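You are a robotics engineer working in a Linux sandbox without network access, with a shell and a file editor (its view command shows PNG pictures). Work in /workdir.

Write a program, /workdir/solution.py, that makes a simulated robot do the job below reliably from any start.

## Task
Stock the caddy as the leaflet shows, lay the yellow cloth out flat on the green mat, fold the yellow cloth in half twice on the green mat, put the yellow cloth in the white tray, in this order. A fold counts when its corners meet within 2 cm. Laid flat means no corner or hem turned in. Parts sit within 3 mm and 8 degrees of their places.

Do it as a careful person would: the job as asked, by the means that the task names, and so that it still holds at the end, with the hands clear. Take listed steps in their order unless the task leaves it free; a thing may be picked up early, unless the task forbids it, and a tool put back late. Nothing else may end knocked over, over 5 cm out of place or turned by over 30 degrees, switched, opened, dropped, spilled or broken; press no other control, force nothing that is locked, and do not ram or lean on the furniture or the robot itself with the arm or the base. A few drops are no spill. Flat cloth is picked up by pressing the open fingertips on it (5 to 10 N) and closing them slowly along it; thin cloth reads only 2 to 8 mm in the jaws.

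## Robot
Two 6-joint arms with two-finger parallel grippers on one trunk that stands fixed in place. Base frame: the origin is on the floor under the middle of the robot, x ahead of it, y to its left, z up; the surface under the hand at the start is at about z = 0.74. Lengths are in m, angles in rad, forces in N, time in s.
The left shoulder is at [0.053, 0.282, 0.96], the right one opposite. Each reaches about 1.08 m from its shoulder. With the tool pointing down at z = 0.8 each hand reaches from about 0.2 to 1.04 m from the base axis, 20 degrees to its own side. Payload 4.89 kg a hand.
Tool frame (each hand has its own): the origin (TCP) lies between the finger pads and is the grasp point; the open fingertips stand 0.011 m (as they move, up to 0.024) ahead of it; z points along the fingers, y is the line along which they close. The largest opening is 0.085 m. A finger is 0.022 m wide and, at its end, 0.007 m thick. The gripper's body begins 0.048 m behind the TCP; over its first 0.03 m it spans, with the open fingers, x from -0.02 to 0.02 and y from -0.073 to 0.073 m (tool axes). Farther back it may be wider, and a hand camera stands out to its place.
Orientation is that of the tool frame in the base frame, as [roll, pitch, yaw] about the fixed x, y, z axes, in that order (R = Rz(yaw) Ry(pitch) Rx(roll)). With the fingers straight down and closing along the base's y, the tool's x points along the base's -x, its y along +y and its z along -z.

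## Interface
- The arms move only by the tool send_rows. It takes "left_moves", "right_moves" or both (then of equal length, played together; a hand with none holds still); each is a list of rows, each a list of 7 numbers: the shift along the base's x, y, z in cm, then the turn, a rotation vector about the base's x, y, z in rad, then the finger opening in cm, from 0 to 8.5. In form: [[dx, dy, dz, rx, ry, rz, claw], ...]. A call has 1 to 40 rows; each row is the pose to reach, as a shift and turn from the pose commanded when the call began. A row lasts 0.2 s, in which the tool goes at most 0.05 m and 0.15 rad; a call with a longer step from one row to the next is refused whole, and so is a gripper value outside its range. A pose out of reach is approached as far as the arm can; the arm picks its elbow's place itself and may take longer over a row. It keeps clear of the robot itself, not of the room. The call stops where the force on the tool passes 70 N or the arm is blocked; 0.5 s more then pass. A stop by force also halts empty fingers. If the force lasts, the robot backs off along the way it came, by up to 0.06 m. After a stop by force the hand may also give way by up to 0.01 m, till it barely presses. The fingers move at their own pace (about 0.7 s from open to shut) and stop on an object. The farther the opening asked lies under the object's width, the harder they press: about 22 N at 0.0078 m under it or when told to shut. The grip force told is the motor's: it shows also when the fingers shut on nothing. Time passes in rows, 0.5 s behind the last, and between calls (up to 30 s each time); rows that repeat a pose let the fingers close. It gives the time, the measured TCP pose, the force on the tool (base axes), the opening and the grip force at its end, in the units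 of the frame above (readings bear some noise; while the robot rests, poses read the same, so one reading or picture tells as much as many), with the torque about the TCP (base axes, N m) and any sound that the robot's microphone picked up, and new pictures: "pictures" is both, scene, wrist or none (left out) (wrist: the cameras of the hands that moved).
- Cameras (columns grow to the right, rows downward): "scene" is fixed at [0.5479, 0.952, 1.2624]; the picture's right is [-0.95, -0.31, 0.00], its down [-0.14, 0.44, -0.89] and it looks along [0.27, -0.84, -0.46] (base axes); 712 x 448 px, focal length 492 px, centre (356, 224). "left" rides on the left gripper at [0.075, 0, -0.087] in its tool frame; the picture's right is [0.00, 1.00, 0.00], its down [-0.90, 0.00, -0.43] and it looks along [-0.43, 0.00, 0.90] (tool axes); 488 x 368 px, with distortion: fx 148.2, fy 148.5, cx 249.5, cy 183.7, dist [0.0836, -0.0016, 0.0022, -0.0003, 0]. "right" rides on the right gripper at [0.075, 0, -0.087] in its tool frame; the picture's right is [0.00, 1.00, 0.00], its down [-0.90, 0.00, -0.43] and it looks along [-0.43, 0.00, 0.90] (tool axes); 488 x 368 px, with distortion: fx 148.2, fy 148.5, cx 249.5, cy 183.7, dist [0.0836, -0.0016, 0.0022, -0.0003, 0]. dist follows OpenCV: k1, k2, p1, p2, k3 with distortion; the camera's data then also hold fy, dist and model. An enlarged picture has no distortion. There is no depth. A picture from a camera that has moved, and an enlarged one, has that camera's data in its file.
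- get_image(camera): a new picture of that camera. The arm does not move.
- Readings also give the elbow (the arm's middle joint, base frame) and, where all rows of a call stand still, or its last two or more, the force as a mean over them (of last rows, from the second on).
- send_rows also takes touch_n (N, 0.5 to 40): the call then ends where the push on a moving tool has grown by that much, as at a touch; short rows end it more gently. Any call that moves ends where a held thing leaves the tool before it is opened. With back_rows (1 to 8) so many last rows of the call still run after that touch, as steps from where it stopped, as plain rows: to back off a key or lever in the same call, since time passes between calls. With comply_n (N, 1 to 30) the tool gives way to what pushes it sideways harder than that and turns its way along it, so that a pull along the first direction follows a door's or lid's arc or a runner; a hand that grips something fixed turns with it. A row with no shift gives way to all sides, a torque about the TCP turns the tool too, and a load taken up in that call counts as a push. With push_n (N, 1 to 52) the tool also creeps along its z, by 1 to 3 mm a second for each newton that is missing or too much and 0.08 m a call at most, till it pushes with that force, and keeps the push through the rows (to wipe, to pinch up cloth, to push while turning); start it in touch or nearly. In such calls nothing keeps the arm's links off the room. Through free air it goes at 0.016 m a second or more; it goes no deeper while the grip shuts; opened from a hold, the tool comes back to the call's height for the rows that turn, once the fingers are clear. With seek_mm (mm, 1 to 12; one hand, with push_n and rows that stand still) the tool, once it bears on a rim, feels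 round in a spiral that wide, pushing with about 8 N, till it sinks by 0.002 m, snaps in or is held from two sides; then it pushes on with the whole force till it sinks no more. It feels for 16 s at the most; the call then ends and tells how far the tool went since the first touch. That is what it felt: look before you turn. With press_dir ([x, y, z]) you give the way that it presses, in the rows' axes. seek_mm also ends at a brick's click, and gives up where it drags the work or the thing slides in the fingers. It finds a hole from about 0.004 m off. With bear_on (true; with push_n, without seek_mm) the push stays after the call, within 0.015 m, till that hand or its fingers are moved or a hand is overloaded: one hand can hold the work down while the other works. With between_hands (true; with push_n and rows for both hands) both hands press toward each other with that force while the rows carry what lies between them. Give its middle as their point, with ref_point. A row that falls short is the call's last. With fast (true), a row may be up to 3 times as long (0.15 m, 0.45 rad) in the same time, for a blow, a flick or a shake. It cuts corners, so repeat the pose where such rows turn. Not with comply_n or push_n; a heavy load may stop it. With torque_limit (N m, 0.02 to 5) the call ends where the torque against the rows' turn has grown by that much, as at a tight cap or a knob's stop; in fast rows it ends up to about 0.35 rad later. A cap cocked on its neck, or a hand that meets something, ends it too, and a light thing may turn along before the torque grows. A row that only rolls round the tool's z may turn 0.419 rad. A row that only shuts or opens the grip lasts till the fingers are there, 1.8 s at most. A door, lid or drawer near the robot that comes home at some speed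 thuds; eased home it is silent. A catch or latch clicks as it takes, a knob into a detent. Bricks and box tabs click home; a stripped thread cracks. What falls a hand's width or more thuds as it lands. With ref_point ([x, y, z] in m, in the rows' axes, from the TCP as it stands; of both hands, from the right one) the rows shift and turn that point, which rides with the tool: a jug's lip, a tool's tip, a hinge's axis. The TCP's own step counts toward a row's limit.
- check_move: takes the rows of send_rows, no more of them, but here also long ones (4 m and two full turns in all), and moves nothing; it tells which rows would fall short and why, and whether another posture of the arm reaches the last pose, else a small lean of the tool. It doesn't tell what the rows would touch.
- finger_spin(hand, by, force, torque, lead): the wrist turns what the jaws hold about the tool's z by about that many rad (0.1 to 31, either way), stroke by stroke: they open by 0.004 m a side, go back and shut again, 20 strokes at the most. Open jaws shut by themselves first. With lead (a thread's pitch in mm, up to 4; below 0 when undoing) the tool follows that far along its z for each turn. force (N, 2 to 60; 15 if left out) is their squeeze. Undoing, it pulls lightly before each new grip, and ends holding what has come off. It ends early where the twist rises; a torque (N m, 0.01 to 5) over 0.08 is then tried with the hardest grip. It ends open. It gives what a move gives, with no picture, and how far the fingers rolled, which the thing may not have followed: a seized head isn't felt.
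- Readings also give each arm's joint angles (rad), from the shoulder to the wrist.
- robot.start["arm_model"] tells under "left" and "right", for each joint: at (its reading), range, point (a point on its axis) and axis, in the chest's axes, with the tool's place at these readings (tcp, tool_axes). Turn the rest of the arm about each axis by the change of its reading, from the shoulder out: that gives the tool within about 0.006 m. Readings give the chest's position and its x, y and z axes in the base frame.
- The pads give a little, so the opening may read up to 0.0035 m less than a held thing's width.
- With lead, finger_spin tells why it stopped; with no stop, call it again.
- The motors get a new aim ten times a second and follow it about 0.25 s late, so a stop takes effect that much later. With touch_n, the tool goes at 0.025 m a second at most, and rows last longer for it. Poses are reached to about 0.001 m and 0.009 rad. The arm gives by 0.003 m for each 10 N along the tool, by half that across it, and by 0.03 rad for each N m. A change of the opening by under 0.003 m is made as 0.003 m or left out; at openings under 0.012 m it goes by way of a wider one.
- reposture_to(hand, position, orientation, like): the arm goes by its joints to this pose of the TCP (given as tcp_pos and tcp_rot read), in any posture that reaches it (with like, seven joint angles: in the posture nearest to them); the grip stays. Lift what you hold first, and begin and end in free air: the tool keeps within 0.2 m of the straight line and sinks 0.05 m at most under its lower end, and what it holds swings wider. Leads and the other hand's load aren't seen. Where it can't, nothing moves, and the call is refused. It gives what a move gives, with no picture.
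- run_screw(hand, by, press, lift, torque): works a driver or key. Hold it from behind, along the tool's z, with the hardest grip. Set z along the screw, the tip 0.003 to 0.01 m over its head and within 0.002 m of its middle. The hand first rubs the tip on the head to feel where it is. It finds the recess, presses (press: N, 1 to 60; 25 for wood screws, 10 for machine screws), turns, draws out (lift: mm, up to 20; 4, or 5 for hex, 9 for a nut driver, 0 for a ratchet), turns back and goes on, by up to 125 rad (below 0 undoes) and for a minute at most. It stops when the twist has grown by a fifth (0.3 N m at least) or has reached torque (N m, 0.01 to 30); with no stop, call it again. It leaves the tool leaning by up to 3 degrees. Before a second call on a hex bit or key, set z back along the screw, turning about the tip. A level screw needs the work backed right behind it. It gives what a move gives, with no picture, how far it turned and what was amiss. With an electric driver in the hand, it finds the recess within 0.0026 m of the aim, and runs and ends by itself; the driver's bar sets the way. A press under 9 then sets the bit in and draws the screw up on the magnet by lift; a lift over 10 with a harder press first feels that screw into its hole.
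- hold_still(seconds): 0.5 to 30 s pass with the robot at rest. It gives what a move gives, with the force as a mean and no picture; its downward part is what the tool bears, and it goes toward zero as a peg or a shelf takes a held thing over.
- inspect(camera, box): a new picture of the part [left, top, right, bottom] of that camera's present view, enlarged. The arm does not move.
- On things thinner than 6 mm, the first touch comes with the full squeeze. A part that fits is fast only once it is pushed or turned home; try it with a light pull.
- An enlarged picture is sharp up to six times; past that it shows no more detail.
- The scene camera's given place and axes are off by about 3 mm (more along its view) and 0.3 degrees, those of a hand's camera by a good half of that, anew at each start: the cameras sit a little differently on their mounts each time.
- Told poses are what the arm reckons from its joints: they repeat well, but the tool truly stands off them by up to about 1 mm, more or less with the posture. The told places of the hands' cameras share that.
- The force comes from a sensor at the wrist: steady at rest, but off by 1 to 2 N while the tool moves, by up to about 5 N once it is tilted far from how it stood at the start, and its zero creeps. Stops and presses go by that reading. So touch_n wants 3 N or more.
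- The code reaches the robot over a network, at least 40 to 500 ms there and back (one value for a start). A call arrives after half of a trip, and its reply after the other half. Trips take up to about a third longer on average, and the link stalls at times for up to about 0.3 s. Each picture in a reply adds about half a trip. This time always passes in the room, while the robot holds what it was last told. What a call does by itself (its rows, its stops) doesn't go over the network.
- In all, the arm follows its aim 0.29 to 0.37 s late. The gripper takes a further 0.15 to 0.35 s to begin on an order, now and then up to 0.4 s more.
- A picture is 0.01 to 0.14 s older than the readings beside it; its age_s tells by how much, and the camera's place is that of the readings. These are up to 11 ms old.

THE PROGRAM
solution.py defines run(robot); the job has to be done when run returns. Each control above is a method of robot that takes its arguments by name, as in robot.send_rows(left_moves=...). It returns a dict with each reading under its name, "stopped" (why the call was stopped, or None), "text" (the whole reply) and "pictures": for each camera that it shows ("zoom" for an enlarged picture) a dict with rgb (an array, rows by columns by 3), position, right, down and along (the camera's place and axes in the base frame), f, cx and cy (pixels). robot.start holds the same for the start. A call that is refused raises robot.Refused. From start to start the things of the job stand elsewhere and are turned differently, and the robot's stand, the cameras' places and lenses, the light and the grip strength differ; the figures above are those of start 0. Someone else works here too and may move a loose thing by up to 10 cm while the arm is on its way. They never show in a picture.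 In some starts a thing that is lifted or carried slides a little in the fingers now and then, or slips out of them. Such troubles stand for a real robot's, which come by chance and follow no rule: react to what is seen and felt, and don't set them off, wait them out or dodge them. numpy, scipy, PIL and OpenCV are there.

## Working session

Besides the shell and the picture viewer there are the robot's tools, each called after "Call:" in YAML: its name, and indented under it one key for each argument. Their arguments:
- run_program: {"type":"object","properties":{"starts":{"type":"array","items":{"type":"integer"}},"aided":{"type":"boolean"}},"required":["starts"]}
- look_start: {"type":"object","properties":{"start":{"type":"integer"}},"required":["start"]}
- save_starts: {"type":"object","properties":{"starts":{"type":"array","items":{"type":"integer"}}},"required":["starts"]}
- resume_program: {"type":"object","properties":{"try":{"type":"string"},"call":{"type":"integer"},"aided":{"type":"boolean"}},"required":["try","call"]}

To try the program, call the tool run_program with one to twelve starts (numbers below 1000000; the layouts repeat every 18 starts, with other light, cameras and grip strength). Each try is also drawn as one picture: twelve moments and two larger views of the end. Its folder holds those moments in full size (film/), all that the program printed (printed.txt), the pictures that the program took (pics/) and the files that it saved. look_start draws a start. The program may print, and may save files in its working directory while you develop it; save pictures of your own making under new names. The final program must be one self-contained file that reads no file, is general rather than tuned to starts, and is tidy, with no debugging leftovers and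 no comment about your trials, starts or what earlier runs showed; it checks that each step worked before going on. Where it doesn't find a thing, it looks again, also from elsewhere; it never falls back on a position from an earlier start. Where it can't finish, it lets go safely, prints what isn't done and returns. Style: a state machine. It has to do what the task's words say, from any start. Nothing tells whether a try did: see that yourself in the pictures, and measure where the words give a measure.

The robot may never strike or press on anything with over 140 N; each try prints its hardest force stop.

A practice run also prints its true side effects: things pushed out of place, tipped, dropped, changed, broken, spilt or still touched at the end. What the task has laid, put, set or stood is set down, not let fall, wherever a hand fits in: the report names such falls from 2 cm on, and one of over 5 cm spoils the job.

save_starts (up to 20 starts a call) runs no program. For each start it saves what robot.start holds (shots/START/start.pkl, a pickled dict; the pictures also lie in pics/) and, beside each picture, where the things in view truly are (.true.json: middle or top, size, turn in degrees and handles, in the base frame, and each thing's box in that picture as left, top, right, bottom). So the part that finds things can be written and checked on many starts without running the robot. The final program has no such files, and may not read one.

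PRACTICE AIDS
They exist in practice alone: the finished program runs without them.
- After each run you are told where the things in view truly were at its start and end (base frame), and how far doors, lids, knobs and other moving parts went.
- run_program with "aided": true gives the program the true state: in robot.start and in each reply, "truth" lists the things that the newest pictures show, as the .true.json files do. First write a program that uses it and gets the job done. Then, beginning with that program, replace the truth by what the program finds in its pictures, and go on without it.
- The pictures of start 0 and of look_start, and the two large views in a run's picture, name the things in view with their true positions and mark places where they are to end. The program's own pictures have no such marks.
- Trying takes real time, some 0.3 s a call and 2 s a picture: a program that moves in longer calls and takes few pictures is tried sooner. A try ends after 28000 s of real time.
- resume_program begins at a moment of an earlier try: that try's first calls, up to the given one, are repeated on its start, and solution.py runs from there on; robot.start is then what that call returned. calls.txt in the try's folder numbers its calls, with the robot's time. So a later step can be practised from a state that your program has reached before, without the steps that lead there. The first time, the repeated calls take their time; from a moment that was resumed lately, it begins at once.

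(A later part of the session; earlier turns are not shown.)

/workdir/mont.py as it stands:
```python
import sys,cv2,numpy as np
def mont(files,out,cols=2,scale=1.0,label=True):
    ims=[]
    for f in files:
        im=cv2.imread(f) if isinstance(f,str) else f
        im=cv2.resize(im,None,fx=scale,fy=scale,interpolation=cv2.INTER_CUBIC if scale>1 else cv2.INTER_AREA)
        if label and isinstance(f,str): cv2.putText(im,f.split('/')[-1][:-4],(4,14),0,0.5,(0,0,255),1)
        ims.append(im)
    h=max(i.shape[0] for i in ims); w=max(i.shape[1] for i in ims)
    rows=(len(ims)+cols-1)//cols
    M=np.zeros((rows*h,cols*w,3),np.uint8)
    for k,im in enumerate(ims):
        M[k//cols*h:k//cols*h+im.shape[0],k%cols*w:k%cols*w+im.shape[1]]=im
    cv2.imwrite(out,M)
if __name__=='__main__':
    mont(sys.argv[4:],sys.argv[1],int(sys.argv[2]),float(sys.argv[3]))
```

```bash
cd /workdir; cat src/sight.py src/colour.py; cat sm.py zl.py lg.sh
```

```text
# ---------------------------------------------------------------- the mat, the tray and the cloth in pictures

SIDE = 0.295            # of the cloth
MAT_Z, TRAY_Z, RIM_Z = 0.742, 0.744, 0.765
MAT_HALF = vec(0.19, 0.185)
TRAY_HALF = 0.11


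def find_mat(view, palette):
    """The mat's middle and the x of the bench's front edge before it; None where they don't show whole."""
    chart = Chart(view, (0.45, -0.5), (1.25, 0.45), MAT_Z)
    outline = chart.outline(view.sample(chart.points, view.shares["mat"]) > 0.5)
    if outline is None:
        return None
    low, high = np.percentile(outline, (5, 95), axis=0)
    log('MAT', low, high, high - low)  #dbg
    if np.abs(high - low - 2 * MAT_HALF).max() > 0.015:
        return None
    strip = Chart(view, (low[0] - 0.12, low[1]), (low[0] - 0.008, high[1]), TABLE_Z, 0.0005)
    rise = np.median(ndimage.gaussian_filter1d(palette.tint(strip.rgb)[..., 2], 2, axis=0, order=1), axis=1)
    rise *= ndimage.minimum_filter1d(view.sample(strip.points, view.clear).min(1), 21)
    return ((low + high) / 2, strip.points[rise.argmax(), 0, 0] - 0.002) if rise.max() > 0.02 else None


class Tray:
    """Found by its rim, which is brighter than what lies just outside it."""

    def __init__(self, view, palette, low, high):
        chart = Chart(view, low, high, RIM_Z, 0.0015)
        tint = palette.tint(chart.rgb)
        light = tint[..., 2] + tint[..., 1].clip(-0.1, 0.1)
        seen = view.sample(chart.points, view.clear) > 0.99
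        size = light.shape[::-1]
        rim, gap, run = round((TRAY_HALF - 0.0025) / chart.cell), 4, round(1.7 * TRAY_HALF / chart.cell)
        self.score = 0
        for yaw in np.arange(-QUARTER / 2, QUARTER / 2, 0.02):
            warp = cv2.getRotationMatrix2D((size[0] / 2, size[1] / 2), -math.degrees(yaw), 1)
            level, valid = (cv2.warpAffine(np.float32(layer), warp, size) for layer in (light, seen))
            sides = []
            for axis, way in ((0, 1), (0, -1), (1, 1), (1, -1)):
                step = np.clip(level - np.roll(level, -way * gap, axis), -0.1, 0.12)
                step *= (valid > 0.99) & (np.roll(valid, -way * gap, axis) > 0.99)
                sides.append(np.roll(ndimage.uniform_filter1d(step, run, 1 - axis), -way * rim, axis))
            total = (np.mean(sides, 0) + np.min(sides, 0)) / 0.24
            if total.max() > self.score:
                row, column = np.unravel_index(total.argmax(), total.shape)
                place = cv2.invertAffineTransform(warp) @ vec(column, row, 1)
                self.score, self.middle, self.yaw = float(total.max()), chart.low + place[::-1] * chart.cell, yaw

    def outside(self, points):
        """How far points lie outside its rim."""
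        return np.abs((points - self.middle) @ turn(self.yaw * UP)[:2, :2]).max(-1) - TRAY_HALF


def fit_line(points):
    """The middle, the direction and the scatter of points that follow each other along a line."""
    middle = points.mean(0)
    direction = np.linalg.svd(points - middle, full_matrices=False)[2][0]
    direction *= np.sign(direction @ (points[-1] - points[0]))
    return middle, direction, float(np.std((points - middle) @ across(direction)))


def crossing(p, a, q, b):
    return p + a * ((q - p) @ across(b)) / (a @ across(b))


class Outline:
    """The cloth's outer edge seen from above: a point for each millimetre, counterclockwise."""

    def __init__(self, chart, palette):
        red, blue, light = cv2.split(palette.tint(chart.rgb))
        yellow = (blue < -0.35) & (abs(red - 0.16) < 0.28) & (light > -1.9)
        edge = chart.outline(ndimage.binary_opening(yellow))
        self.area = 0 if edge is None else cv2.contourArea(np.float32(edge), oriented=True)
        if abs(self.area) < 0.004:
            raise Failure("the cloth doesn't show")
        edge = ndimage.gaussian_filter1d(edge if self.area > 0 else edge[::-1], 1.0, axis=0, mode="wrap")
        run = np.r_[0, np.cumsum(np.linalg.norm(np.roll(edge, -1, 0) - edge, axis=1))]
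        marks = np.arange(0, run[-1], 0.001)
        self.points = np.stack([np.interp(marks, run[:-1], values, period=run[-1]) for values in edge.T], 1)
        self.area = abs(self.area)
        self.middle = cv2.convexHull(np.float32(self.points))[:, 0].mean(0).astype(float)

    def line(self, index, way, first, last):
        """The line through the stretch that lies from `first` to `last` mm past a point."""
        return fit_line(self.points[(index + way * np.arange(first, last)) % len(self.points)])

    def gap(self, point):
        return float(np.linalg.norm(self.points - point, axis=1).min())

    def corners(self):
        ahead, behind = (np.roll(self.points, shift, 0) - self.points for shift in (-15, 15))
        sine = ahead[:, 0] * behind[:, 1] - ahead[:, 1] * behind[:, 0]
        angle = np.arctan2(sine, (ahead * behind).sum(1)) % (2 * math.pi)
        sharpest = (angle == ndimage.minimum_filter1d(angle, 31, mode="wrap")) & (angle < 2.4)
        return [Corner(self, index) for index in np.flatnonzero(sharpest)]


class Corner:
    """A point of an outline. Its flaw tells how unlike a true corner of the cloth it is."""

    def __init__(self, outline, index):
        (p, a, rough_a), (q, b, rough_b) = (outline.line(index, way, 5, 32) for way in (1, -1))
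        self.index = index
        self.angle = math.acos(np.clip(a @ b, -1, 1))
        self.tip = crossing(p, a, q, b) if math.sin(self.angle) > 0.3 else outline.points[index]
        self.blunt = outline.gap(self.tip)
        self.flaw = abs(self.angle - QUARTER) / 0.15 + self.blunt / 0.0015 + (rough_a + rough_b) / 0.0006
    def __repr__(s): return f"C({s.tip.round(3)} a{math.degrees(s.angle):.0f} b{s.blunt*1000:.1f} f{s.flaw:.1f})"  #dbg


class Sheet:
    """An outline taken as four sides. Corners go by (1 far or -1 near, 1 left or -1 right)."""

    ROUND = ((1, -1), (1, 1), (-1, 1), (-1, -1))

    def __init__(self, outline):
        box = cv2.boxPoints(cv2.minAreaRect(np.float32(outline.points))).astype(float)
        box = sorted(box, key=lambda p: wrap(bearing(p - box.mean(0)) - QUARTER))
        marks = [np.linalg.norm(outline.points - p, axis=1).argmin() for p in box]
        runs = [(b - a) % len(outline.points) for a, b in zip(marks, np.roll(marks, -1))]
        if min(runs) < 60:
            raise Failure("the cloth doesn't lie square")
        sides = [outline.line(mark, 1, run // 8, run - run // 8) for mark, run in zip(marks, runs)]
        tips = [crossing(*sides[k - 1][:2], *sides[k][:2]) for k in range(4)]
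        self.corner = dict(zip(self.ROUND, tips))
        self.middle = np.mean(tips, 0)
        self.lengths = np.linalg.norm(np.roll(tips, -1, 0) - tips, axis=1)     # far, left, near, right
        nearest = [min(outline.corners(), key=lambda corner: length(corner.tip - tip)) for tip in tips]
        self.near = nearest  #dbg
        self.creased = next((tip for tip, corner in zip(tips, nearest)
                             if max(outline.gap(tip) - 0.002, corner.blunt) > 0.0055 or corner.angle > 1.95), None)
        self.rough = max(scatter for _, _, scatter in sides)
    def __repr__(s): return f"Sheet({s.middle.round(3)} L{(s.lengths*1000).round()} b{[round(c.blunt*1000,1) for c in s.near]} a{[round(math.degrees(c.angle)) for c in s.near]} r{s.rough*1000:.1f})"  #dbg


# ---------------------------------------------------------------- colours

class Palette:
    """Sorts a camera's pixels by their tint against the bare bench. Gloss may wash a tint out."""

    # log red/green, log blue/green, log brightness; palest part of the tint; spread of the hue, of the brightness
    TINTS = {
        "bench": (0.0, 0.01, -0.2, 1, 0.06, 0.35), "floor": (-0.08, 0.12, -0.7, 0.3, 0.07, 0.3),
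        "white": (-0.05, 0.1, 0.27, 0.8, 0.05, 0.1), "black": (-0.01, 0.03, -1.8, 1, 0.13, 0.45),
        "mat": (-0.47, -0.06, -0.45, 0.6, 0.045, 0.35), "green": (-0.62, -0.36, -0.75, 0.38, 0.055, 0.45),
        "orange": (0.65, -0.6, -0.6, 0.5, 0.09, 0.5), "red": (0.92, -0.05, -0.85, 0.5, 0.07, 0.5),
        "blue": (-0.52, 0.66, -0.75, 0.45, 0.09, 0.5), "yellow": (0.07, -0.82, -0.4, 0.4, 0.07, 0.5),
        "pink": (0.38, 0.18, -0.45, 0.6, 0.06, 0.4), "purple": (0.35, 0.68, -0.8, 0.4, 0.06, 0.45),
    }

    def __init__(self, view, side):
        ys = sorted((0.2 * side, 0.55 * side))
        pixels = Chart(view, (0.66, ys[0]), (1.0, ys[1]), TABLE_Z, 0.003).rgb.reshape(-1, 3)
        self.bench = np.median(pixels[pixels.min(1) > 45], 0).astype(np.float32)

    def tint(self, rgb):
        shade = np.log((rgb.astype(np.float32) + 8) / (self.bench + 8))
        return np.stack([shade[..., 0] - shade[..., 1], shade[..., 2] - shade[..., 1], shade.mean(-1)], -1)

    def shares(self, rgb):
        """For each colour, how likely each pixel is to be of it."""
        red, blue, light = cv2.split(self.tint(rgb))
        odds = {}
        for name, (r, b, level, palest, hue_spread, spread) in self.TINTS.items():
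            part = np.clip((red * r + blue * b) / (r * r + b * b), palest, 1.1)
            miss = ((red - part * r) ** 2 + (blue - part * b) ** 2) / hue_spread ** 2 + ((light - level) / spread) ** 2
            odds[name] = np.exp(-0.5 * miss)
        total = sum(odds.values()) + 1e-6
        return {name: value / total for name, value in odds.items()}
# sm.py run starts : compact summary
import sys,re
for s in sys.argv[2].split(','):
    out=[];oh=[]
    for l in open(f'runs/{sys.argv[1]}_start{s}/log.txt'):
        l=l.rstrip()
        if l.startswith('overhang'): oh.append(str(round(1000*float(l.split()[1])))); continue
        if l.startswith(('  #','   cloth','MAT','BENCH','TRAY')): continue
        if l.startswith('STATE'):
            if l.split()[1] in sys.argv[3:]: out.append('\n   ['+l[6:]+']')
            continue
        if oh: out.append('oh '+','.join(oh)); oh=[]
        if l.startswith('HEM '): out.append('\n  HEM %.1f'%float(l.split()[1])); continue
        if l.startswith('CORNER'): m=re.search(r'(-?[\d.]+) *\] (a\d+ b[\d.]+).*\) ([\d.]+)',l); out.append(f'C y{m[1]} {m[2]} d{float(m[3]):.2f}'); continue
        if l.startswith('RES'): out.append('\n   '+re.sub(r'\[\[.*\]\]','',l)); continue
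        l=re.sub(r"['{}:]|left'|right'",'',l); l=re.sub(r' +',' ',l)
        out.append(l[:110])
    print('==',s,' | '.join(out))
# zl.py run width cols starts tags : pictures in order; of a run of equal tags only the first and last
import sys,glob,pickle,cv2,numpy as np
from mont import mont
run,W,cols=sys.argv[1],int(sys.argv[2]),int(sys.argv[3]); ims=[]
tags=sys.argv[5].split(',')
for s in sys.argv[4].split(','):
    fs=sorted(glob.glob(f'runs/{run}_start{s}/z*.pkl'),key=lambda f:int(f.split('/')[-1][1:].split('_')[0])); tg=[f.split('/')[-1].split('_',1)[1][:-4] for f in fs]
    for i,(f,t) in enumerate(zip(fs,tg)):
        last=i+1==len(fs) or tg[i+1]!=t; first=i==0 or tg[i-1]!=t
        if not (t in tags or (t+'-' in tags and last) or (t+'+' in tags and (first or last))): continue
        im=pickle.load(open(f,'rb'))['pic']['rgb'][:,:,::-1].copy()
        if im.shape[1]>500: im=im[:,62:650]
        im=cv2.resize(im,(W,int(W*0.762)),interpolation=cv2.INTER_AREA)
        cv2.putText(im,f"{s} {f.split('/')[-1][1:-4]}",(3,14),0,0.45,(0,0,255),1); ims.append(im)
mont(ims,'tmp/m.png',cols,1.0)
#!/bin/bash
# lg.sh run starts(comma) [grep pattern] [width]
for s in ${2//,/ }; do echo "== $s"; grep -v '^  #\|^   cloth' runs/$1_start$s/log.txt | grep -E "${3:-.}" | cut -c1-${4:-150}; done
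```

```bash
cd /workdir; for s in 1 4 8 15 5 2 7 9 13 10 16; do echo "== $s"; awk '/^BENCH/{p=1} p' runs/041_start$s/log.txt | grep -E '^(BENCH|FAIL|SHEET|RES flat|SPAN|HEMEND|CORNER|HEM )' | sed -e 's/^BENCH \(.\{25\}\).*/BENCH \1/' -e 's/^HEM \([0-9.]*\).*/\nHEM \1/' | cut -c1-200 | sed -e 's/\[\[/\n      [[/' | cut -c1-130; done 2>&1 | head -330
```

```text
== 1
BENCH [ 0.8675 -0.0205] 0.6435 

HEM 1.5168
CORNER C([0.608 0.098] a86 b1.4 f2.4) 0.3457
SPAN PC 0.3659
CORNER C([0.605 0.071] a77 b2.6 f3.9) 0.2904
SPAN CD 0.264 True
HEMEND [0.03   0.0294] 0.275
RES flat [293, 294, 297, 298, 417, 419] 
      [[1.016, -0.17, 0.746], [1.019, 0.123, 0.744], [0.721, 0.125, 0.744], [0.719, -0.169, 0.743]] 1.0 0.747
SHEET Sheet([ 0.867 -0.025] L[295. 294. 294. 297.] b[1.2, 3.9, 2.3, 1.2] a[97, 89, 90, 95] r0.8)
SPAN F 0.2765
SHEET Sheet([ 0.772 -0.001] L[150. 296. 145. 294.] b[2.8, 2.5, 2.4, 3.4] a[88, 88, 98, 89] r0.8)
SHEET Sheet([0.849 0.   ] L[150. 142. 152. 150.] b[2.7, 2.2, 4.1, 2.6] a[90, 90, 83, 88] r0.8)
== 4
BENCH [ 0.8205 -0.0685] 0.5955 

HEM 0.7124
CORNER C([0.561 0.136] a97 b0.7 f2.3) 0.3377
SPAN PC 0.3593
CORNER C([0.557 0.029] a74 b3.1 f4.8) 0.2819
SPAN CD 0.2537 True
HEMEND [0.032  0.0281] 0.2776
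RES flat [293, 293, 297, 298, 416, 419] 
      [[0.962, -0.225, 0.743], [0.963, 0.068, 0.743], [0.665, 0.071, 0.743], [0.665, -0.222, 0.743]] 1.0 0.748
SHEET Sheet([ 0.814 -0.077] L[294. 297. 294. 296.] b[1.9, 3.8, 2.1, 2.2] a[97, 92, 89, 92] r0.6)
SPAN F 0.2767
SHEET Sheet([ 0.725 -0.05 ] L[148. 291. 147. 294.] b[2.6, 3.4, 2.1, 3.0] a[87, 86, 97, 87] r0.6)
SHEET Sheet([ 0.799 -0.048] L[149. 149. 150. 152.] b[2.1, 2.4, 4.0, 3.1] a[86, 89, 88, 88] r0.6)
== 8
BENCH [ 0.8215 -0.068 ] 0.597 {

HEM 
CORNER C([0.56  0.093] a84 b1.3 f2.6) 0.3446
SPAN PC 0.3568
CORNER C([0.563 0.013] a75 b2.3 f4.4) 0.2895
SPAN CD 0.2628 True
HEMEND [0.0237 0.0235] 0.2862
RES flat [294, 296, 297, 297, 419, 419] 
      [[0.969, -0.212, 0.743], [0.964, 0.084, 0.744], [0.667, 0.078, 0.749], [0.672, -0.216, 0.743]] 1.0 0.749
SHEET Sheet([ 0.819 -0.067] L[296. 296. 292. 295.] b[3.2, 4.0, 1.2, 2.7] a[92, 89, 87, 92] r0.5)
SPAN F 0.2773
SHEET Sheet([ 0.728 -0.049] L[147. 294. 147. 295.] b[2.5, 1.7, 2.6, 2.2] a[87, 89, 94, 89] r0.7)
SHEET Sheet([ 0.806 -0.048] L[147. 151. 150. 151.] b[3.1, 4.4, 3.4, 2.0] a[85, 80, 87, 91] r0.6)
== 15
BENCH [ 0.8225 -0.0205] 0.5975 

HEM 0.8271
CORNER C([0.561 0.124] a88 b0.6 f1.9) 0.3287
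SPAN PC 0.3553
CORNER C([0.562 0.058] a80 b2.8 f4.1) 0.2848
SPAN CD 0.2554 True
HEMEND [0.023 0.029] 0.2802
RES flat [294, 297, 297, 299, 419, 420] 
      [[0.97, -0.175, 0.745], [0.974, 0.119, 0.745], [0.675, 0.124, 0.743], [0.673, -0.173, 0.743]] 1.0 0.748
SHEET Sheet([ 0.824 -0.027] L[296. 297. 294. 298.] b[3.3, 3.2, 2.6, 2.4] a[87, 88, 87, 92] r0.7)
SPAN F 0.2787
SHEET Sheet([ 0.728 -0.002] L[147. 293. 148. 295.] b[3.0, 3.0, 1.8, 2.7] a[85, 87, 94, 86] r0.5)
SHEET Sheet([0.802 0.001] L[151. 149. 151. 153.] b[3.4, 2.0, 3.2, 2.1] a[87, 90, 91, 91] r0.4)
== 5
BENCH [ 0.8685 -0.0695] 0.644 {

HEM 1.1896
CORNER C([0.611 0.099] a86 b1.0 f2.0) 0.3434
SPAN PC 0.3591
CORNER C([ 0.603 -0.016] a69 b3.5 f5.4) 0.2946
SPAN CD 0.2704 True
HEMEND [0.028  0.0307] 0.2788
RES flat [285, 295, 296, 298, 411, 419] 
      [[0.996, -0.243, 0.744], [1.02, 0.052, 0.744], [0.723, 0.075, 0.744], [0.712, -0.22, 0.744]] 1.0 0.758
SHEET Sheet([ 0.859 -0.083] L[294. 298. 294. 287.] b[0.1, 4.2, 2.3, 3.4] a[83, 91, 89, 81] r1.5)
FAIL check_flat a corner is turned in

HEM 
CORNER C([0.613 0.085] a79 b2.6 f4.1) 0.3436
SPAN PC 0.3318
CORNER C([0.604 0.001] a80 b2.4 f3.5) 0.2985
SPAN CD 0.2759 True
HEMEND [0.038 0.036] 0.2664
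RES flat [290, 295, 296, 298, 415, 418] 
      [[1.007, 0.084, 0.743], [1.025, -0.21, 0.746], [0.727, -0.227, 0.744], [0.712, 0.063, 0.747]] 1.0 0.749
SHEET Sheet([ 0.869 -0.072] L[296. 296. 291. 293.] b[1.3, 5.2, 2.2, 1.4] a[92, 90, 86, 94] r0.7)
SPAN F 0.2771
SHEET Sheet([ 0.771 -0.05 ] L[149. 297. 145. 293.] b[2.9, 3.4, 2.2, 2.7] a[81, 89, 102, 96] r0.9)
SHEET Sheet([ 0.851 -0.05 ] L[148. 146. 152. 147.] b[2.7, 3.3, 3.3, 2.9] a[89, 85, 90, 84] r0.9)
== 2
BENCH [ 0.821 -0.021] 0.596 {'n

HEM 1.0416
CORNER C([0.558 0.077] a90 b3.1 f2.6) 0.3234
SPAN PC 0.3332
CORNER C([0.564 0.069] a82 b2.0 f2.9) 0.2603
SPAN CD 0.215 True
FAIL offer_hem the hands don't hold the two ends of a hem

HEM 4.3539
CORNER C([0.56  0.044] a81 b2.4 f3.8) 0.3439
SPAN PC 0.3497
CORNER C([0.558 0.044] a71 b4.0 f5.8) 0.2621
SPAN CD 0.2645 True
HEMEND [0.034 0.022] 0.2758
RES flat [290, 294, 294, 297, 414, 416] 
      [[0.678, -0.171, 0.743], [0.663, 0.123, 0.743], [0.957, 0.138, 0.744], [0.974, -0.151, 0.743]] 1.0 0.749
SHEET Sheet([ 0.819 -0.017] L[297. 296. 294. 297.] b[1.5, 5.4, 1.3, 2.7] a[115, 87, 95, 92] r1.0)
FAIL check_flat a corner is turned in

HEM 
CORNER C([0.555 0.031] a75 b3.5 f5.0) 0.3394
SPAN PC 0.3393
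CORNER C([0.562 0.051] a92 b2.2 f2.4) 0.2872
SPAN CD 0.2568 True
HEMEND [0.0121 0.0241] 0.2873
HEMEND [0.02   0.0238] 0.2862
RES flat [291, 292, 293, 297, 414, 415] 
      [[0.676, 0.126, 0.747], [0.675, -0.165, 0.754], [0.968, -0.168, 0.745], [0.973, 0.124, 0.743]] 0.99 0.754
SHEET Sheet([ 0.823 -0.023] L[295. 297. 293. 295.] b[1.9, 2.8, 1.4, 2.7] a[98, 91, 92, 99] r0.7)
FAIL fold_once stopped in row 3 (right hand): the held thing left the tool; the commanded pose is now the measured one

HEM 
CORNER C([ 0.559 -0.047] a68 b0.7 f4.0) 0.3331
CORNER C([ 0.557 -0.079] a38 b4.3 f11.2) 0.3491
CORNER C([ 0.558 -0.021] a84 b4.1 f4.9) 0.3195
SPAN PC 0.3506
CORNER C([0.556 0.016] a86 b3.4 f3.7) 0.2594
SPAN CD 0.2523 True
HEMEND [-0.0028  0.021 ] 0.2881
HEMEND [0.009 0.027] 0.2855
HEMEND [0.0131 0.0268] 0.2864
HEMEND [0.032  0.0261] 0.2823
RES flat [290, 292, 293, 294, 411, 416] 
      [[0.672, -0.166, 0.747], [0.966, -0.156, 0.748], [0.96, 0.134, 0.75], [0.667, 0.126, 0.743]] 1.0 0.75
SHEET Sheet([ 0.819 -0.017] L[297. 293. 291. 296.] b[1.2, 1.7, 2.1, 1.3] a[98, 91, 90, 94] r1.1)
FAIL fold_once stopped in row 3 (left hand): the held thing left the tool; the commanded pose is now the measured one

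HEM 
CORNER C([ 0.538 -0.083] a26 b22.3 f25.1) 0.3667
CORNER C([ 0.546 -0.074] a32 b15.4 f19.3) 0.3613
CORNER C([ 0.542 -0.014] a26 b18.5 f21.2) 0.3515
CORNER C([0.577 0.08 ] a144 b0.1 f9.7) 0.2997
CORNER C([ 0.557 -0.004] a71 b1.0 f4.3) 0.3224
SPAN PC 0.3248
CORNER C([ 0.554 -0.037] a81 b3.8 f4.9) 0.2626
SPAN CD 0.2555 True
HEMEND [-0.0177  0.02  ] 0.2875
HEMEND [0.009 0.026] 0.2828
HEMEND [0.01   0.0254] 0.2846
HEMEND [0.0138 0.0262] 0.2845
FAIL align_hem the hem doesn't overhang as it should
== 7
BENCH [ 0.8695 -0.0205] 0.6445 

HEM 1.0617
CORNER C([0.606 0.097] a76 b2.6 f4.3) 0.3412
SPAN PC 0.351
CORNER C([0.605 0.023] a76 b2.8 f4.2) 0.2558
SPAN CD 0.2747 True
HEMEND [0.0379 0.0318] 0.2648
RES flat [274, 287, 294, 294, 395, 417] 
      [[1.011, -0.158, 0.746], [1.002, 0.136, 0.748], [0.729, 0.118, 0.743], [0.717, -0.169, 0.743]] 0.98 0.759
SHEET Sheet([ 0.862 -0.019] L[298. 280. 291. 304.] b[3.2, 4.0, 3.0, 2.4] a[94, 76, 81, 90] r2.7)
FAIL check_flat a corner is turned in

HEM 
CORNER C([ 0.609 -0.072] a56 b8.6 f11.1) 0.3427
CORNER C([ 0.592 -0.055] a28 b17.6 f21.0) 0.3651
CORNER C([ 0.609 -0.019] a62 b5.2 f10.7) 0.3155
CORNER C([0.605 0.098] a73 b4.4 f6.0) 0.3267
SPAN PC 0.3425
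CORNER C([ 0.653 -0.022] a111 b2.5 f4.9) 0.1436
FAIL second_corner the cloth hangs bunched

HEM 0.4187
CORNER C([0.636 0.145] a84 b4.0 f7.5) 0.245
CORNER C([0.603 0.097] a46 b11.3 f14.9) 0.2526
CORNER C([0.631 0.125] a68 b4.6 f7.0) 0.2377
CORNER C([0.614 0.062] a36 b13.7 f18.6) 0.2305
FAIL first_corner the cloth hangs bunched

HEM 8.3455
CORNER C([ 0.604 -0.004] a89 b4.8 f5.1) 0.3213
SPAN PC 0.3286
CORNER C([ 0.608 -0.018] a81 b1.1 f3.2) 0.2816
SPAN CD 0.2701 True
HEMEND [0.0029 0.041 ] 0.2773
HEMEND [0.0116 0.039 ] 0.2757
HEMEND [0.0328 0.037 ] 0.2679
RES flat [286, 292, 293, 294, 406, 417] 
      [[0.716, 0.12, 0.749], [1.01, 0.107, 0.75], [1.0, -0.186, 0.751], [0.709, -0.166, 0.743]] 0.97 0.761
SHEET Sheet([ 0.863 -0.033] L[296. 299. 289. 274.] b[1.3, 2.4, 2.8, 4.9] a[75, 83, 86, 75] r3.4)
FAIL check_flat the cloth doesn't lie as it should

HEM 0.1917
CORNER C([ 0.612 -0.045] a83 b0.8 f2.5) 0.3502
CORNER C([ 0.609 -0.068] a80 b1.6 f3.5) 0.3607
CORNER C([0.606 0.003] a77 b2.3 f4.0) 0.3328
SPAN PC 0.3709
CORNER C([0.61  0.029] a81 b2.2 f3.4) 0.2511
SPAN CD 0.2488 True
HEMEND [-0.001   0.0208] 0.2893
HEMEND [0.009 0.028] 0.2864
HEMEND [0.011 0.028] 0.2857
HEMEND [0.011 0.028] 0.2854
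FAIL align_hem the hem doesn't overhang as it should
== 9
BENCH [0.869  0.0285] 0.6445 {'

HEM 1.2026
CORNER C([0.613 0.1  ] a76 b1.3 f3.2) 0.3057
SPAN PC 0.3353
CORNER C([ 0.606 -0.038] a83 b1.6 f3.5) 0.2647
SPAN CD 0.2711 True
HEMEND [-0.0465  0.0191] 0.285
HEMEND [0.006  0.0279] 0.2725
HEMEND [0.007  0.0287] 0.2741
HEMEND [0.009  0.0286] 0.2732
FAIL align_hem the hem doesn't overhang as it should

HEM 
CORNER C([ 0.599 -0.043] a61 b6.5 f9.7) 0.3593
CORNER C([ 0.602 -0.059] a72 b3.7 f6.1) 0.367
CORNER C([ 0.598 -0.027] a37 b15.7 f19.0) 0.3413
CORNER C([0.614 0.108] a59 b3.0 f7.7) 0.3381
CORNER C([ 0.61  -0.003] a55 b1.3 f7.6) 0.3134
FAIL first_corner no corner trails open

HEM 2.4141
CORNER C([0.611 0.079] a75 b2.9 f4.2) 0.2732
CORNER C([0.61  0.082] a77 b1.9 f3.2) 0.2796
CORNER C([ 0.608 -0.035] a74 b2.3 f4.3) 0.2789
CORNER C([0.608 0.071] a75 b2.6 f4.1) 0.3218
SPAN PC 0.3274
CORNER C([ 0.603 -0.031] a83 b3.9 f4.5) 0.282
SPAN CD 0.2648 True
FAIL align_hem the near hem isn't straight
FAIL recover stopped in row 4 (right hand): the arm was blocked (forearm on something outside); the commanded pose is now the meas
FAIL recover stopped in row 3 (right hand): the arm was blocked (forearm on something outside); the commanded pose is now the meas
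FAIL recover stopped in row 3 (right hand): the arm was blocked (forearm on something outside); the commanded pose is now the meas
FAIL recover stopped in row 3 (right hand): the arm was blocked (forearm on something outside); the commanded pose is now the meas
== 13
BENCH [0.8685 0.03  ] 0.6445 {'

HEM 3.7291
CORNER C([ 0.607 -0.009] a64 b5.6 f8.4) 0.3365
CORNER C([0.612 0.004] a80 b2.2 f3.2) 0.3654
SPAN PC 0.3877
CORNER C([0.603 0.127] a76 b3.7 f4.8) 0.2956
SPAN CD 0.2951 True
HEMEND [0.006 0.027] 0.2802
HEMEND [0.0113 0.027 ] 0.2785
HEMEND [0.024 0.028] 0.2697
RES flat [291, 293, 295, 298, 414, 418] 
      [[0.722, 0.176, 0.743], [1.02, 0.176, 0.745], [1.02, -0.117, 0.743], [0.725, -0.115, 0.743]] 0.99 0.749
SHEET Sheet([0.871 0.029] L[294. 297. 293. 294.] b[2.6, 5.8, 1.0, 1.6] a[94, 77, 95, 101] r0.9)
FAIL check_flat a corner is turned in
FAIL recover stopped in row 4 (right hand): the arm was blocked (forearm on something outside); the commanded pose is now the meas
FAIL recover stopped in row 3 (right hand): the arm was blocked (forearm on something outside); the commanded pose is now the meas
FAIL recover stopped in row 3 (right hand): the arm was blocked (forearm on something outside); the commanded pose is now the meas
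FAIL recover stopped in row 2 (right hand): the arm was blocked (forearm on something outside); the commanded pose is now the meas
FAIL recover stopped in row 3 (right hand): the arm was blocked (forearm on something outside); the commanded pose is now the meas
FAIL recover stopped in row 3 (right hand): the arm was blocked (forearm on something outside); the commanded pose is now the meas
== 10
BENCH [ 0.869  -0.0695] 0.643 {

HEM 2.3788
CORNER C([0.607 0.092] a67 b2.6 f5.2) 0.2447
CORNER C([0.603 0.009] a55 b6.4 f9.6) 0.2502
CORNER C([0.636 0.073] a78 b2.7 f4.2) 0.2102
FAIL first_corner the cloth hangs bunched

HEM 4.1786
FAIL first_corner the cloth doesn't show

HEM 2.9299
CORNER C([ 0.602 -0.019] a92 b5.4 f6.3) 0.3252
SPAN PC 0.3389
CORNER C([ 0.601 -0.145] a76 b3.8 f5.1) 0.2579
SPAN CD 0.2668 True
HEMEND [-0.0726  0.0217] 0.2859
FAIL align_hem the near hem isn't straight

HEM 0.7455
CORNER C([0.602 0.049] a80 b3.2 f3.8) 0.3576
SPAN PC 0.3641
CORNER C([0.605 0.071] a97 b2.5 f3.7) 0.2947
SPAN CD 0.2634 True
HEMEND [0.034  0.0189] 0.2803
RES flat [281, 287, 293, 297, 395, 423] 
      [[1.024, 0.085, 0.743], [0.738, 0.064, 0.743], [0.728, -0.217, 0.744], [1.025, -0.208, 0.743]] 0.99 0.752
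SHEET Sheet([ 0.877 -0.067] L[298. 293. 293. 298.] b[1.7, 1.1, 0.8, 2.5] a[111, 99, 128, 88] r1.2)
FAIL check_flat a corner is turned in

HEM 
CORNER C([0.6   0.013] a92 b3.8 f4.1) 0.3481
SPAN PC 0.3614
CORNER C([ 0.604 -0.01 ] a76 b3.6 f4.6) 0.2636
SPAN CD 0.2616 True
FAIL align_hem the near hem isn't straight
== 16
BENCH [ 0.869 -0.07 ] 0.644 {'n

HEM 0.0735
CORNER C([0.615 0.129] a95 b0.9 f1.5) 0.3147
SPAN PC 0.3402
CORNER C([0.612 0.015] a82 b1.8 f2.9) 0.2857
SPAN CD 0.2472 True
HEMEND [0.029  0.0272] 0.2776
RES flat [286, 290, 294, 298, 410, 416] 
      [[1.018, -0.219, 0.744], [1.017, 0.075, 0.743], [0.719, 0.07, 0.743], [0.728, -0.216, 0.752]] 1.0 0.752
SHEET Sheet([ 0.868 -0.077] L[295. 293. 293. 298.] b[2.2, 3.0, 1.9, 1.9] a[102, 88, 92, 92] r0.7)
FAIL check_flat a corner is turned in

HEM 
CORNER C([0.606 0.08 ] a79 b2.5 f3.8) 0.3392
SPAN PC 0.336
CORNER C([ 0.604 -0.011] a79 b2.2 f3.5) 0.2803
SPAN CD 0.2816 True
HEMEND [0.039  0.0249] 0.2786
RES flat [290, 291, 293, 297, 408, 419] 
      [[1.001, 0.095, 0.751], [1.02, -0.197, 0.745], [0.724, -0.22, 0.75], [0.711, 0.07, 0.743]] 1.0 0.752
SHEET Sheet([ 0.863 -0.064] L[297. 291. 292. 297.] b[0.8, 1.6, 5.9, 2.3] a[100, 83, 88, 90] r0.6)
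FAIL check_flat a corner is turned in

HEM 
CORNER C([0.603 0.05 ] a72 b4.6 f6.6) 0.3491
SPAN PC 0.3496
CORNER C([ 0.604 -0.201] a85 b6.5 f7.1) 0.2725
FAIL second_corner the second corner doesn't trail open

HEM 2.2773
```

```bash
cd /workdir; python3 zl.py 041 380 4 5,7,13,16,10,2 flat
```

```text
(no output)
```

View /workdir/tmp/m.png

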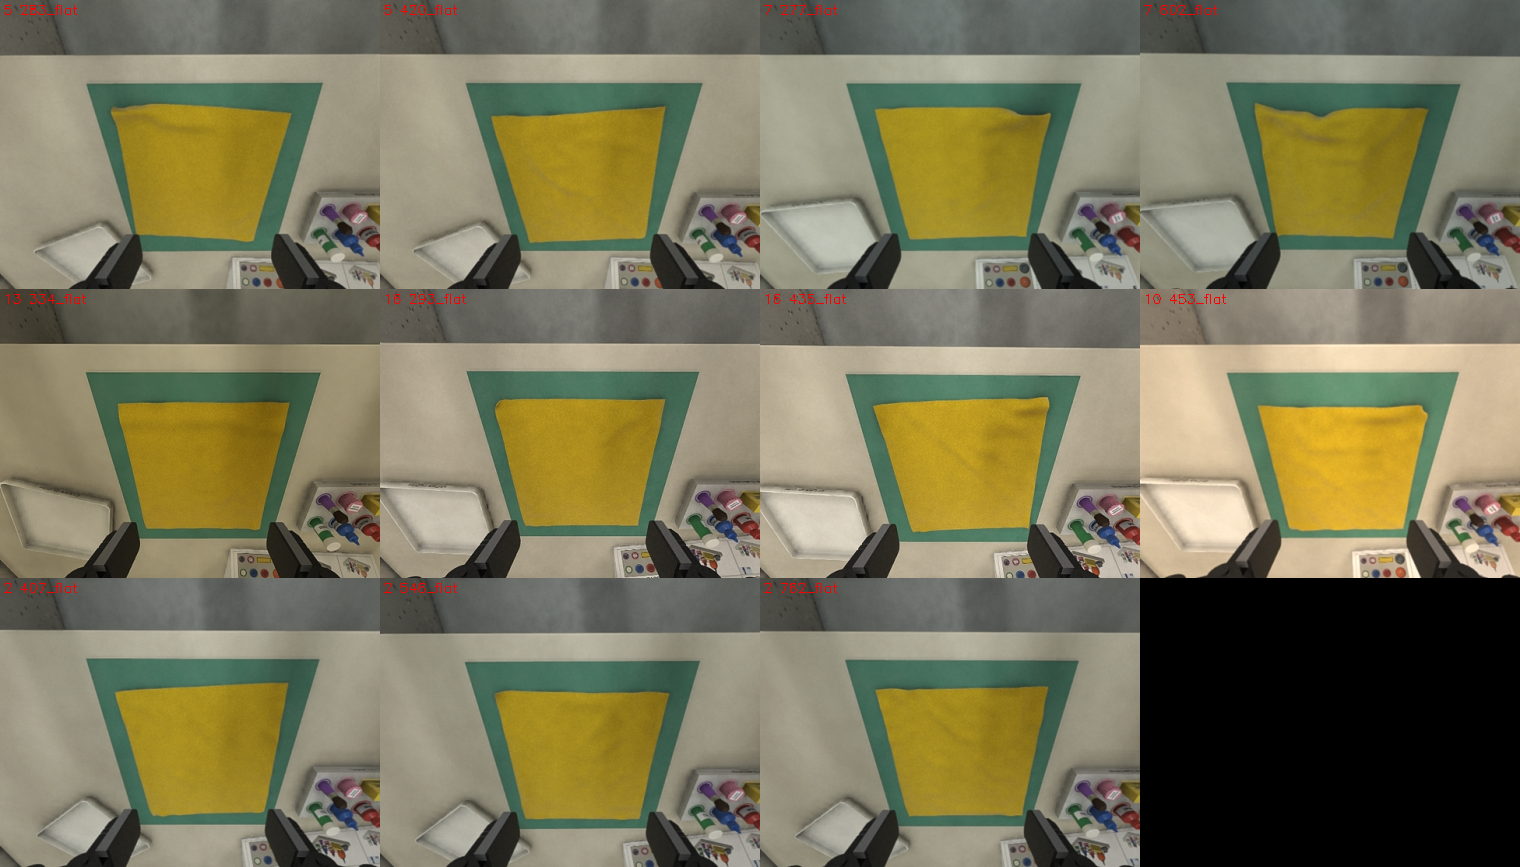

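```bash
cd /workdir; python3 zl.py 041 380 4 2,7,9,10,13,16 hem+
```

```text
(no output)
```

View /workdir/tmp/m.png

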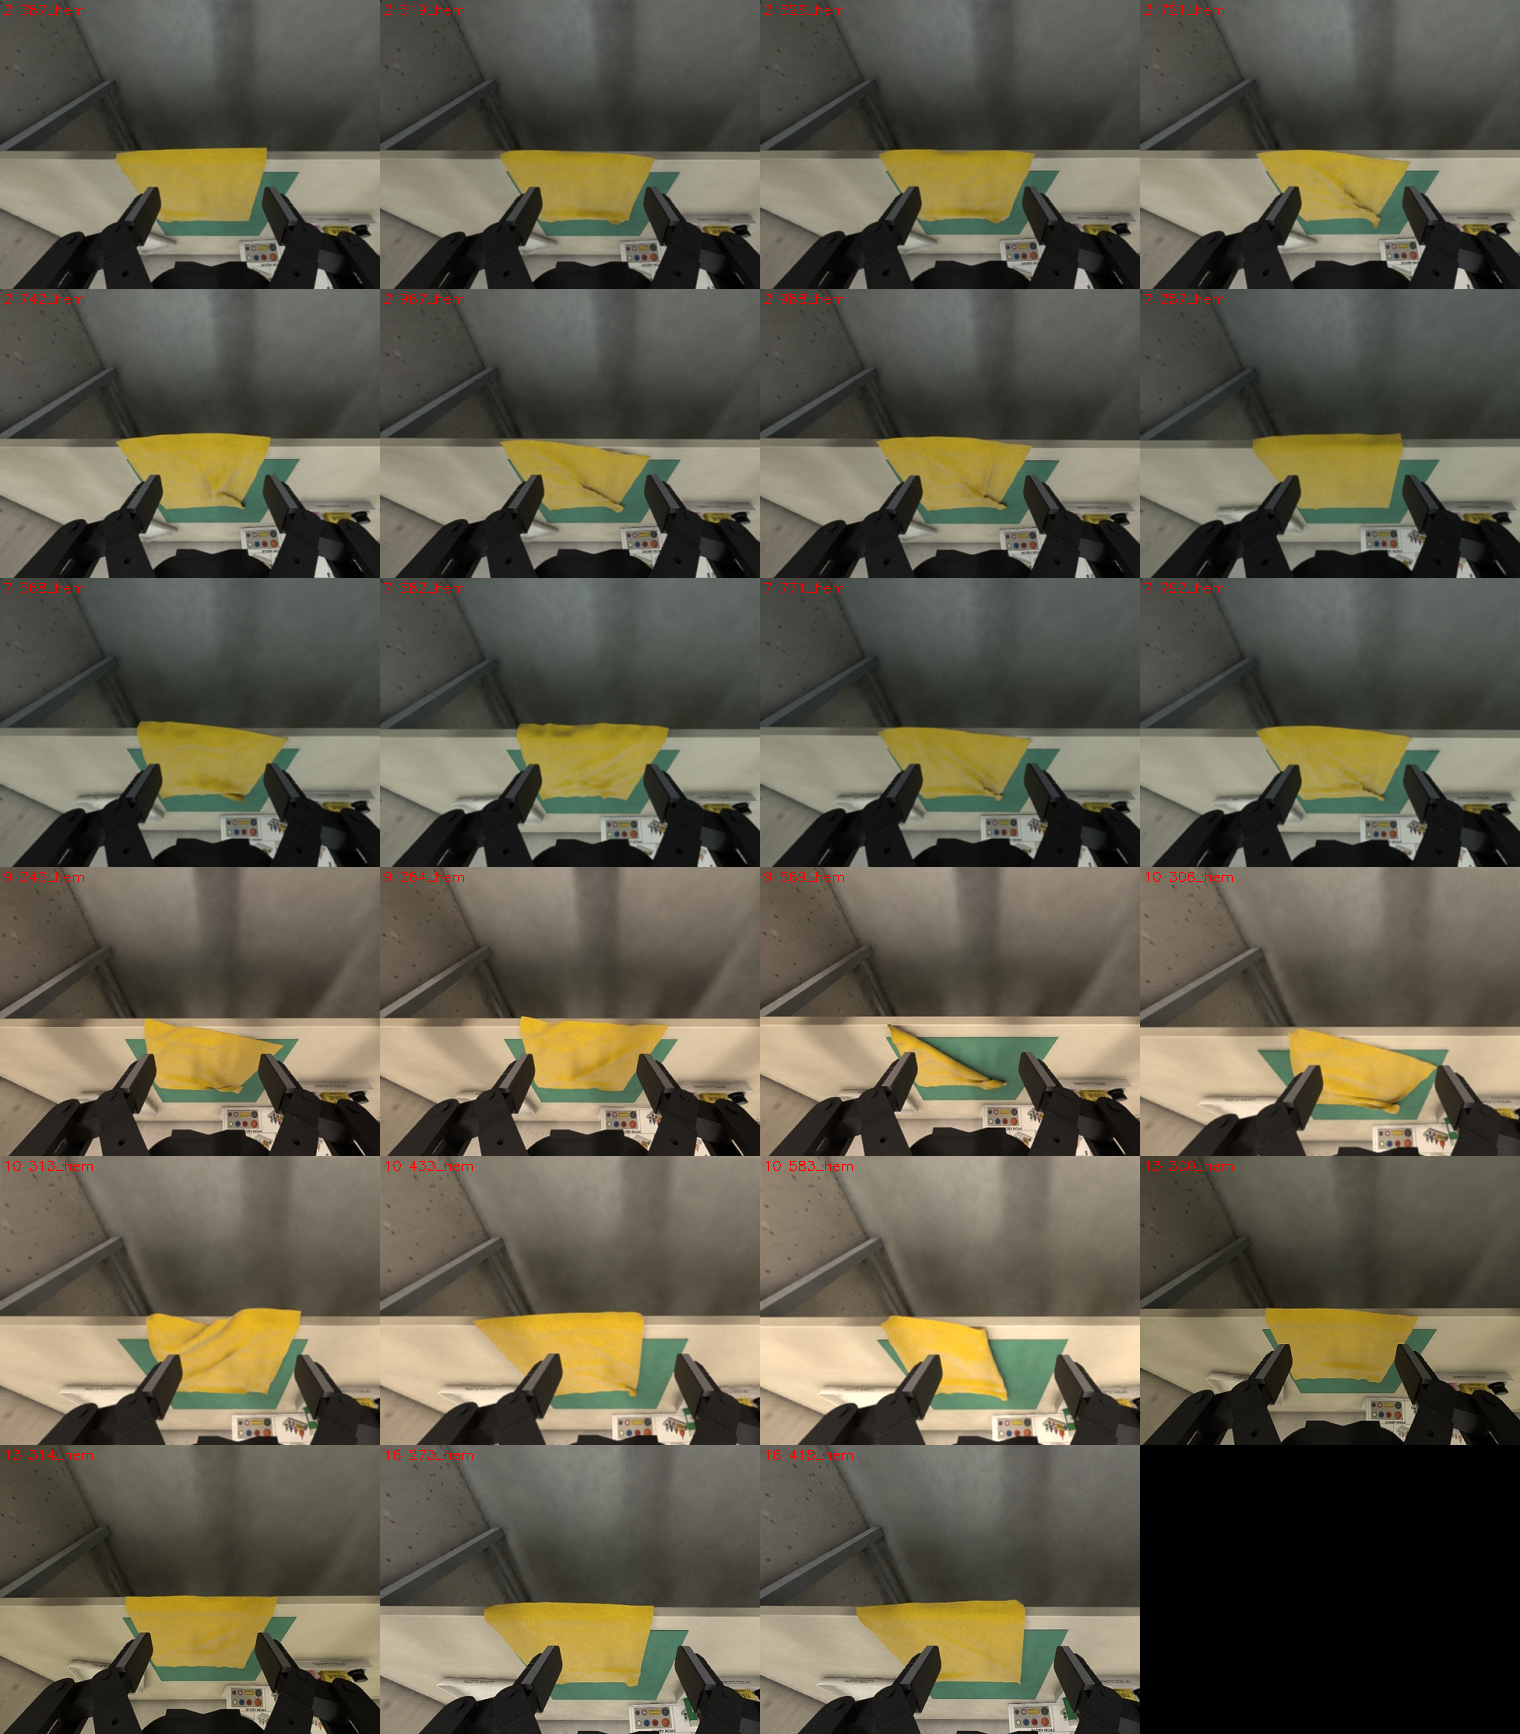

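```bash
cd /workdir; awk '/^  #76[6-9]|^  #77[0-9]|^  #78[0-9]|^  #79[0-2]/{p=1} /^  #793/{p=0} p' runs/041_start7/log.txt | cut -c1-210
```

```text
  #766 t=1238.9 l:[0.8981, 0.0787, 0.7764] F[-3.9, -3.2, 3.8] w0.0016 g33.5 r:[0.9004, -0.1796, 0.7754] F[-0.2, 1.2, 0.1] w0.0016 g33.9
  #767 t=1241.5 l:[0.8974, 0.0783, 0.7774] F[-0.3, -0.8, 0.7] w0.0195 g0.1 r:[0.9008, -0.1795, 0.7752] F[-0.2, 0.3, -0.2] w0.0195 g0.0
  #768 t=1243.1 l:[0.9054, 0.0948, 0.8718] F[-0.1, -1.4, 0.5] w0.0195 g0.1 r:[0.9086, -0.1938, 0.872] F[0.1, 0.2, 0.5] w0.0195 g0.0
STATE align_hem 1243.1
  #769 t=1246.5 r:[0.5493, -0.4003, 1.023] F[0.4, 0.3, -0.3] w0.0851 g0.0
  #770 t=1249.3 l:[0.5467, -0.0203, 0.8925] F[0.6, 1.0, -0.9] w0.0851 g0.1
  #771 zoom left hem
   cloth [250, 279, 292, 295, 385, 402] [[0.628, -0.197, 0.751], [0.651, 0.094, 0.746], [0.929, 0.07, 0.75], [0.922, -0.18, 0.746]] 0.88 0.759
  #772 t=1251.4 l:[0.5642, 0.1298, 0.8936] F[0.0, -0.4, 0.0] w0.0851 g0.0
HEMEND [-0.001   0.0208] 0.2893
  #773 t=1254.2 l:[0.6991, 0.0507, 0.773] F[0.1, -0.4, 1.1] w0.0198 g0.0 r:[0.6797, -0.1688, 0.774] F[0.3, 0.1, 0.3] w0.0198 g0.0
  #774 t=1257.1 l:[0.6728, 0.05, 0.7673] F[3.1, -0.4, 4.1] w0.0198 g0.4 r:[0.6759, -0.1692, 0.7672] F[3.5, 0.1, 3.8] w0.0198 g0.1
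  #775 t=1258.5 l:[0.672, 0.0502, 0.8644] F[0.6, 0.4, 0.1] w0.0198 g0.0 r:[0.674, -0.1695, 0.8652] F[0.3, 0.1, -0.4] w0.0198 g0.0
  #776 t=1260.7 r:[0.5501, -0.3998, 1.0233] F[0.4, 0.4, -0.5] w0.0851 g0.0
  #777 t=1262.5 l:[0.5458, -0.0201, 0.8921] F[1.2, 1.2, -0.8] w0.0851 g0.0
  #778 zoom left hem
   cloth [257, 280, 290, 295, 390, 403] [[0.625, -0.197, 0.747], [0.642, 0.093, 0.746], [0.921, 0.076, 0.749], [0.92, -0.181, 0.745]] 0.89 0.759
  #779 t=1264.5 l:[0.5651, 0.1295, 0.8929] F[-0.2, -0.5, -0.2] w0.0851 g0.1
HEMEND [0.009 0.028] 0.2864
  #780 t=1267.3 l:[0.6893, 0.0502, 0.7738] F[0.5, -1.3, 0.9] w0.0195 g0.0 r:[0.6725, -0.1671, 0.7741] F[0.3, -0.2, 0.1] w0.0198 g0.0
  #781 t=1270.0 l:[0.6729, 0.0503, 0.7672] F[2.8, -0.3, 3.7] w0.0195 g0.0 r:[0.6722, -0.167, 0.767] F[-1.1, -0.3, 4.6] w0.0198 g0.1
  #782 t=1271.4 l:[0.6722, 0.0512, 0.865] F[-0.1, -0.5, -0.5] w0.0195 g0.1 r:[0.6721, -0.1671, 0.8652] F[0.5, 0.0, -0.6] w0.0198 g0.1
  #783 t=1273.7 r:[0.5494, -0.4, 1.0228] F[-0.1, -0.1, -0.4] w0.0851 g0.1
  #784 t=1275.5 l:[0.5464, -0.0193, 0.8927] F[1.2, 0.4, -0.8] w0.0851 g0.1
  #785 zoom left hem
   cloth [259, 277, 290, 295, 391, 402] [[0.625, -0.197, 0.747], [0.641, 0.093, 0.746], [0.918, 0.078, 0.752], [0.92, -0.181, 0.745]] 0.89 0.76
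  #786 t=1277.5 l:[0.5644, 0.1298, 0.8938] F[-0.4, -0.4, -0.1] w0.0851 g0.0
HEMEND [0.011 0.028] 0.2857
  #787 t=1280.5 l:[0.6878, 0.05, 0.7732] F[1.0, -0.1, 0.8] w0.0198 g0.1 r:[0.6726, -0.1667, 0.7741] F[0.1, 0.1, -0.3] w0.0195 g0.1
  #788 t=1282.9 l:[0.674, 0.0505, 0.7673] F[4.5, 0.3, 7.7] w0.0198 g0.1 r:[0.6729, -0.1661, 0.767] F[-1.0, -0.7, 4.8] w0.0195 g0.3
  #789 t=1284.3 l:[0.6727, 0.0511, 0.8636] F[0.1, 0.2, 0.0] w0.0198 g0.1 r:[0.6726, -0.1664, 0.8649] F[0.3, 0.2, -0.5] w0.0195 g0.0
  #790 t=1286.5 r:[0.5496, -0.4003, 1.024] F[0.7, 0.0, 0.0] w0.0848 g0.1
  #791 t=1288.4 l:[0.546, -0.02, 0.8922] F[0.1, 0.3, -0.2] w0.0851 g0.1
  #792 zoom left hem
   cloth [260, 274, 291, 295, 392, 400] [[0.625, -0.198, 0.747], [0.64, 0.093, 0.746], [0.914, 0.079, 0.752], [0.92, -0.181, 0.745]] 0.89 0.761
```

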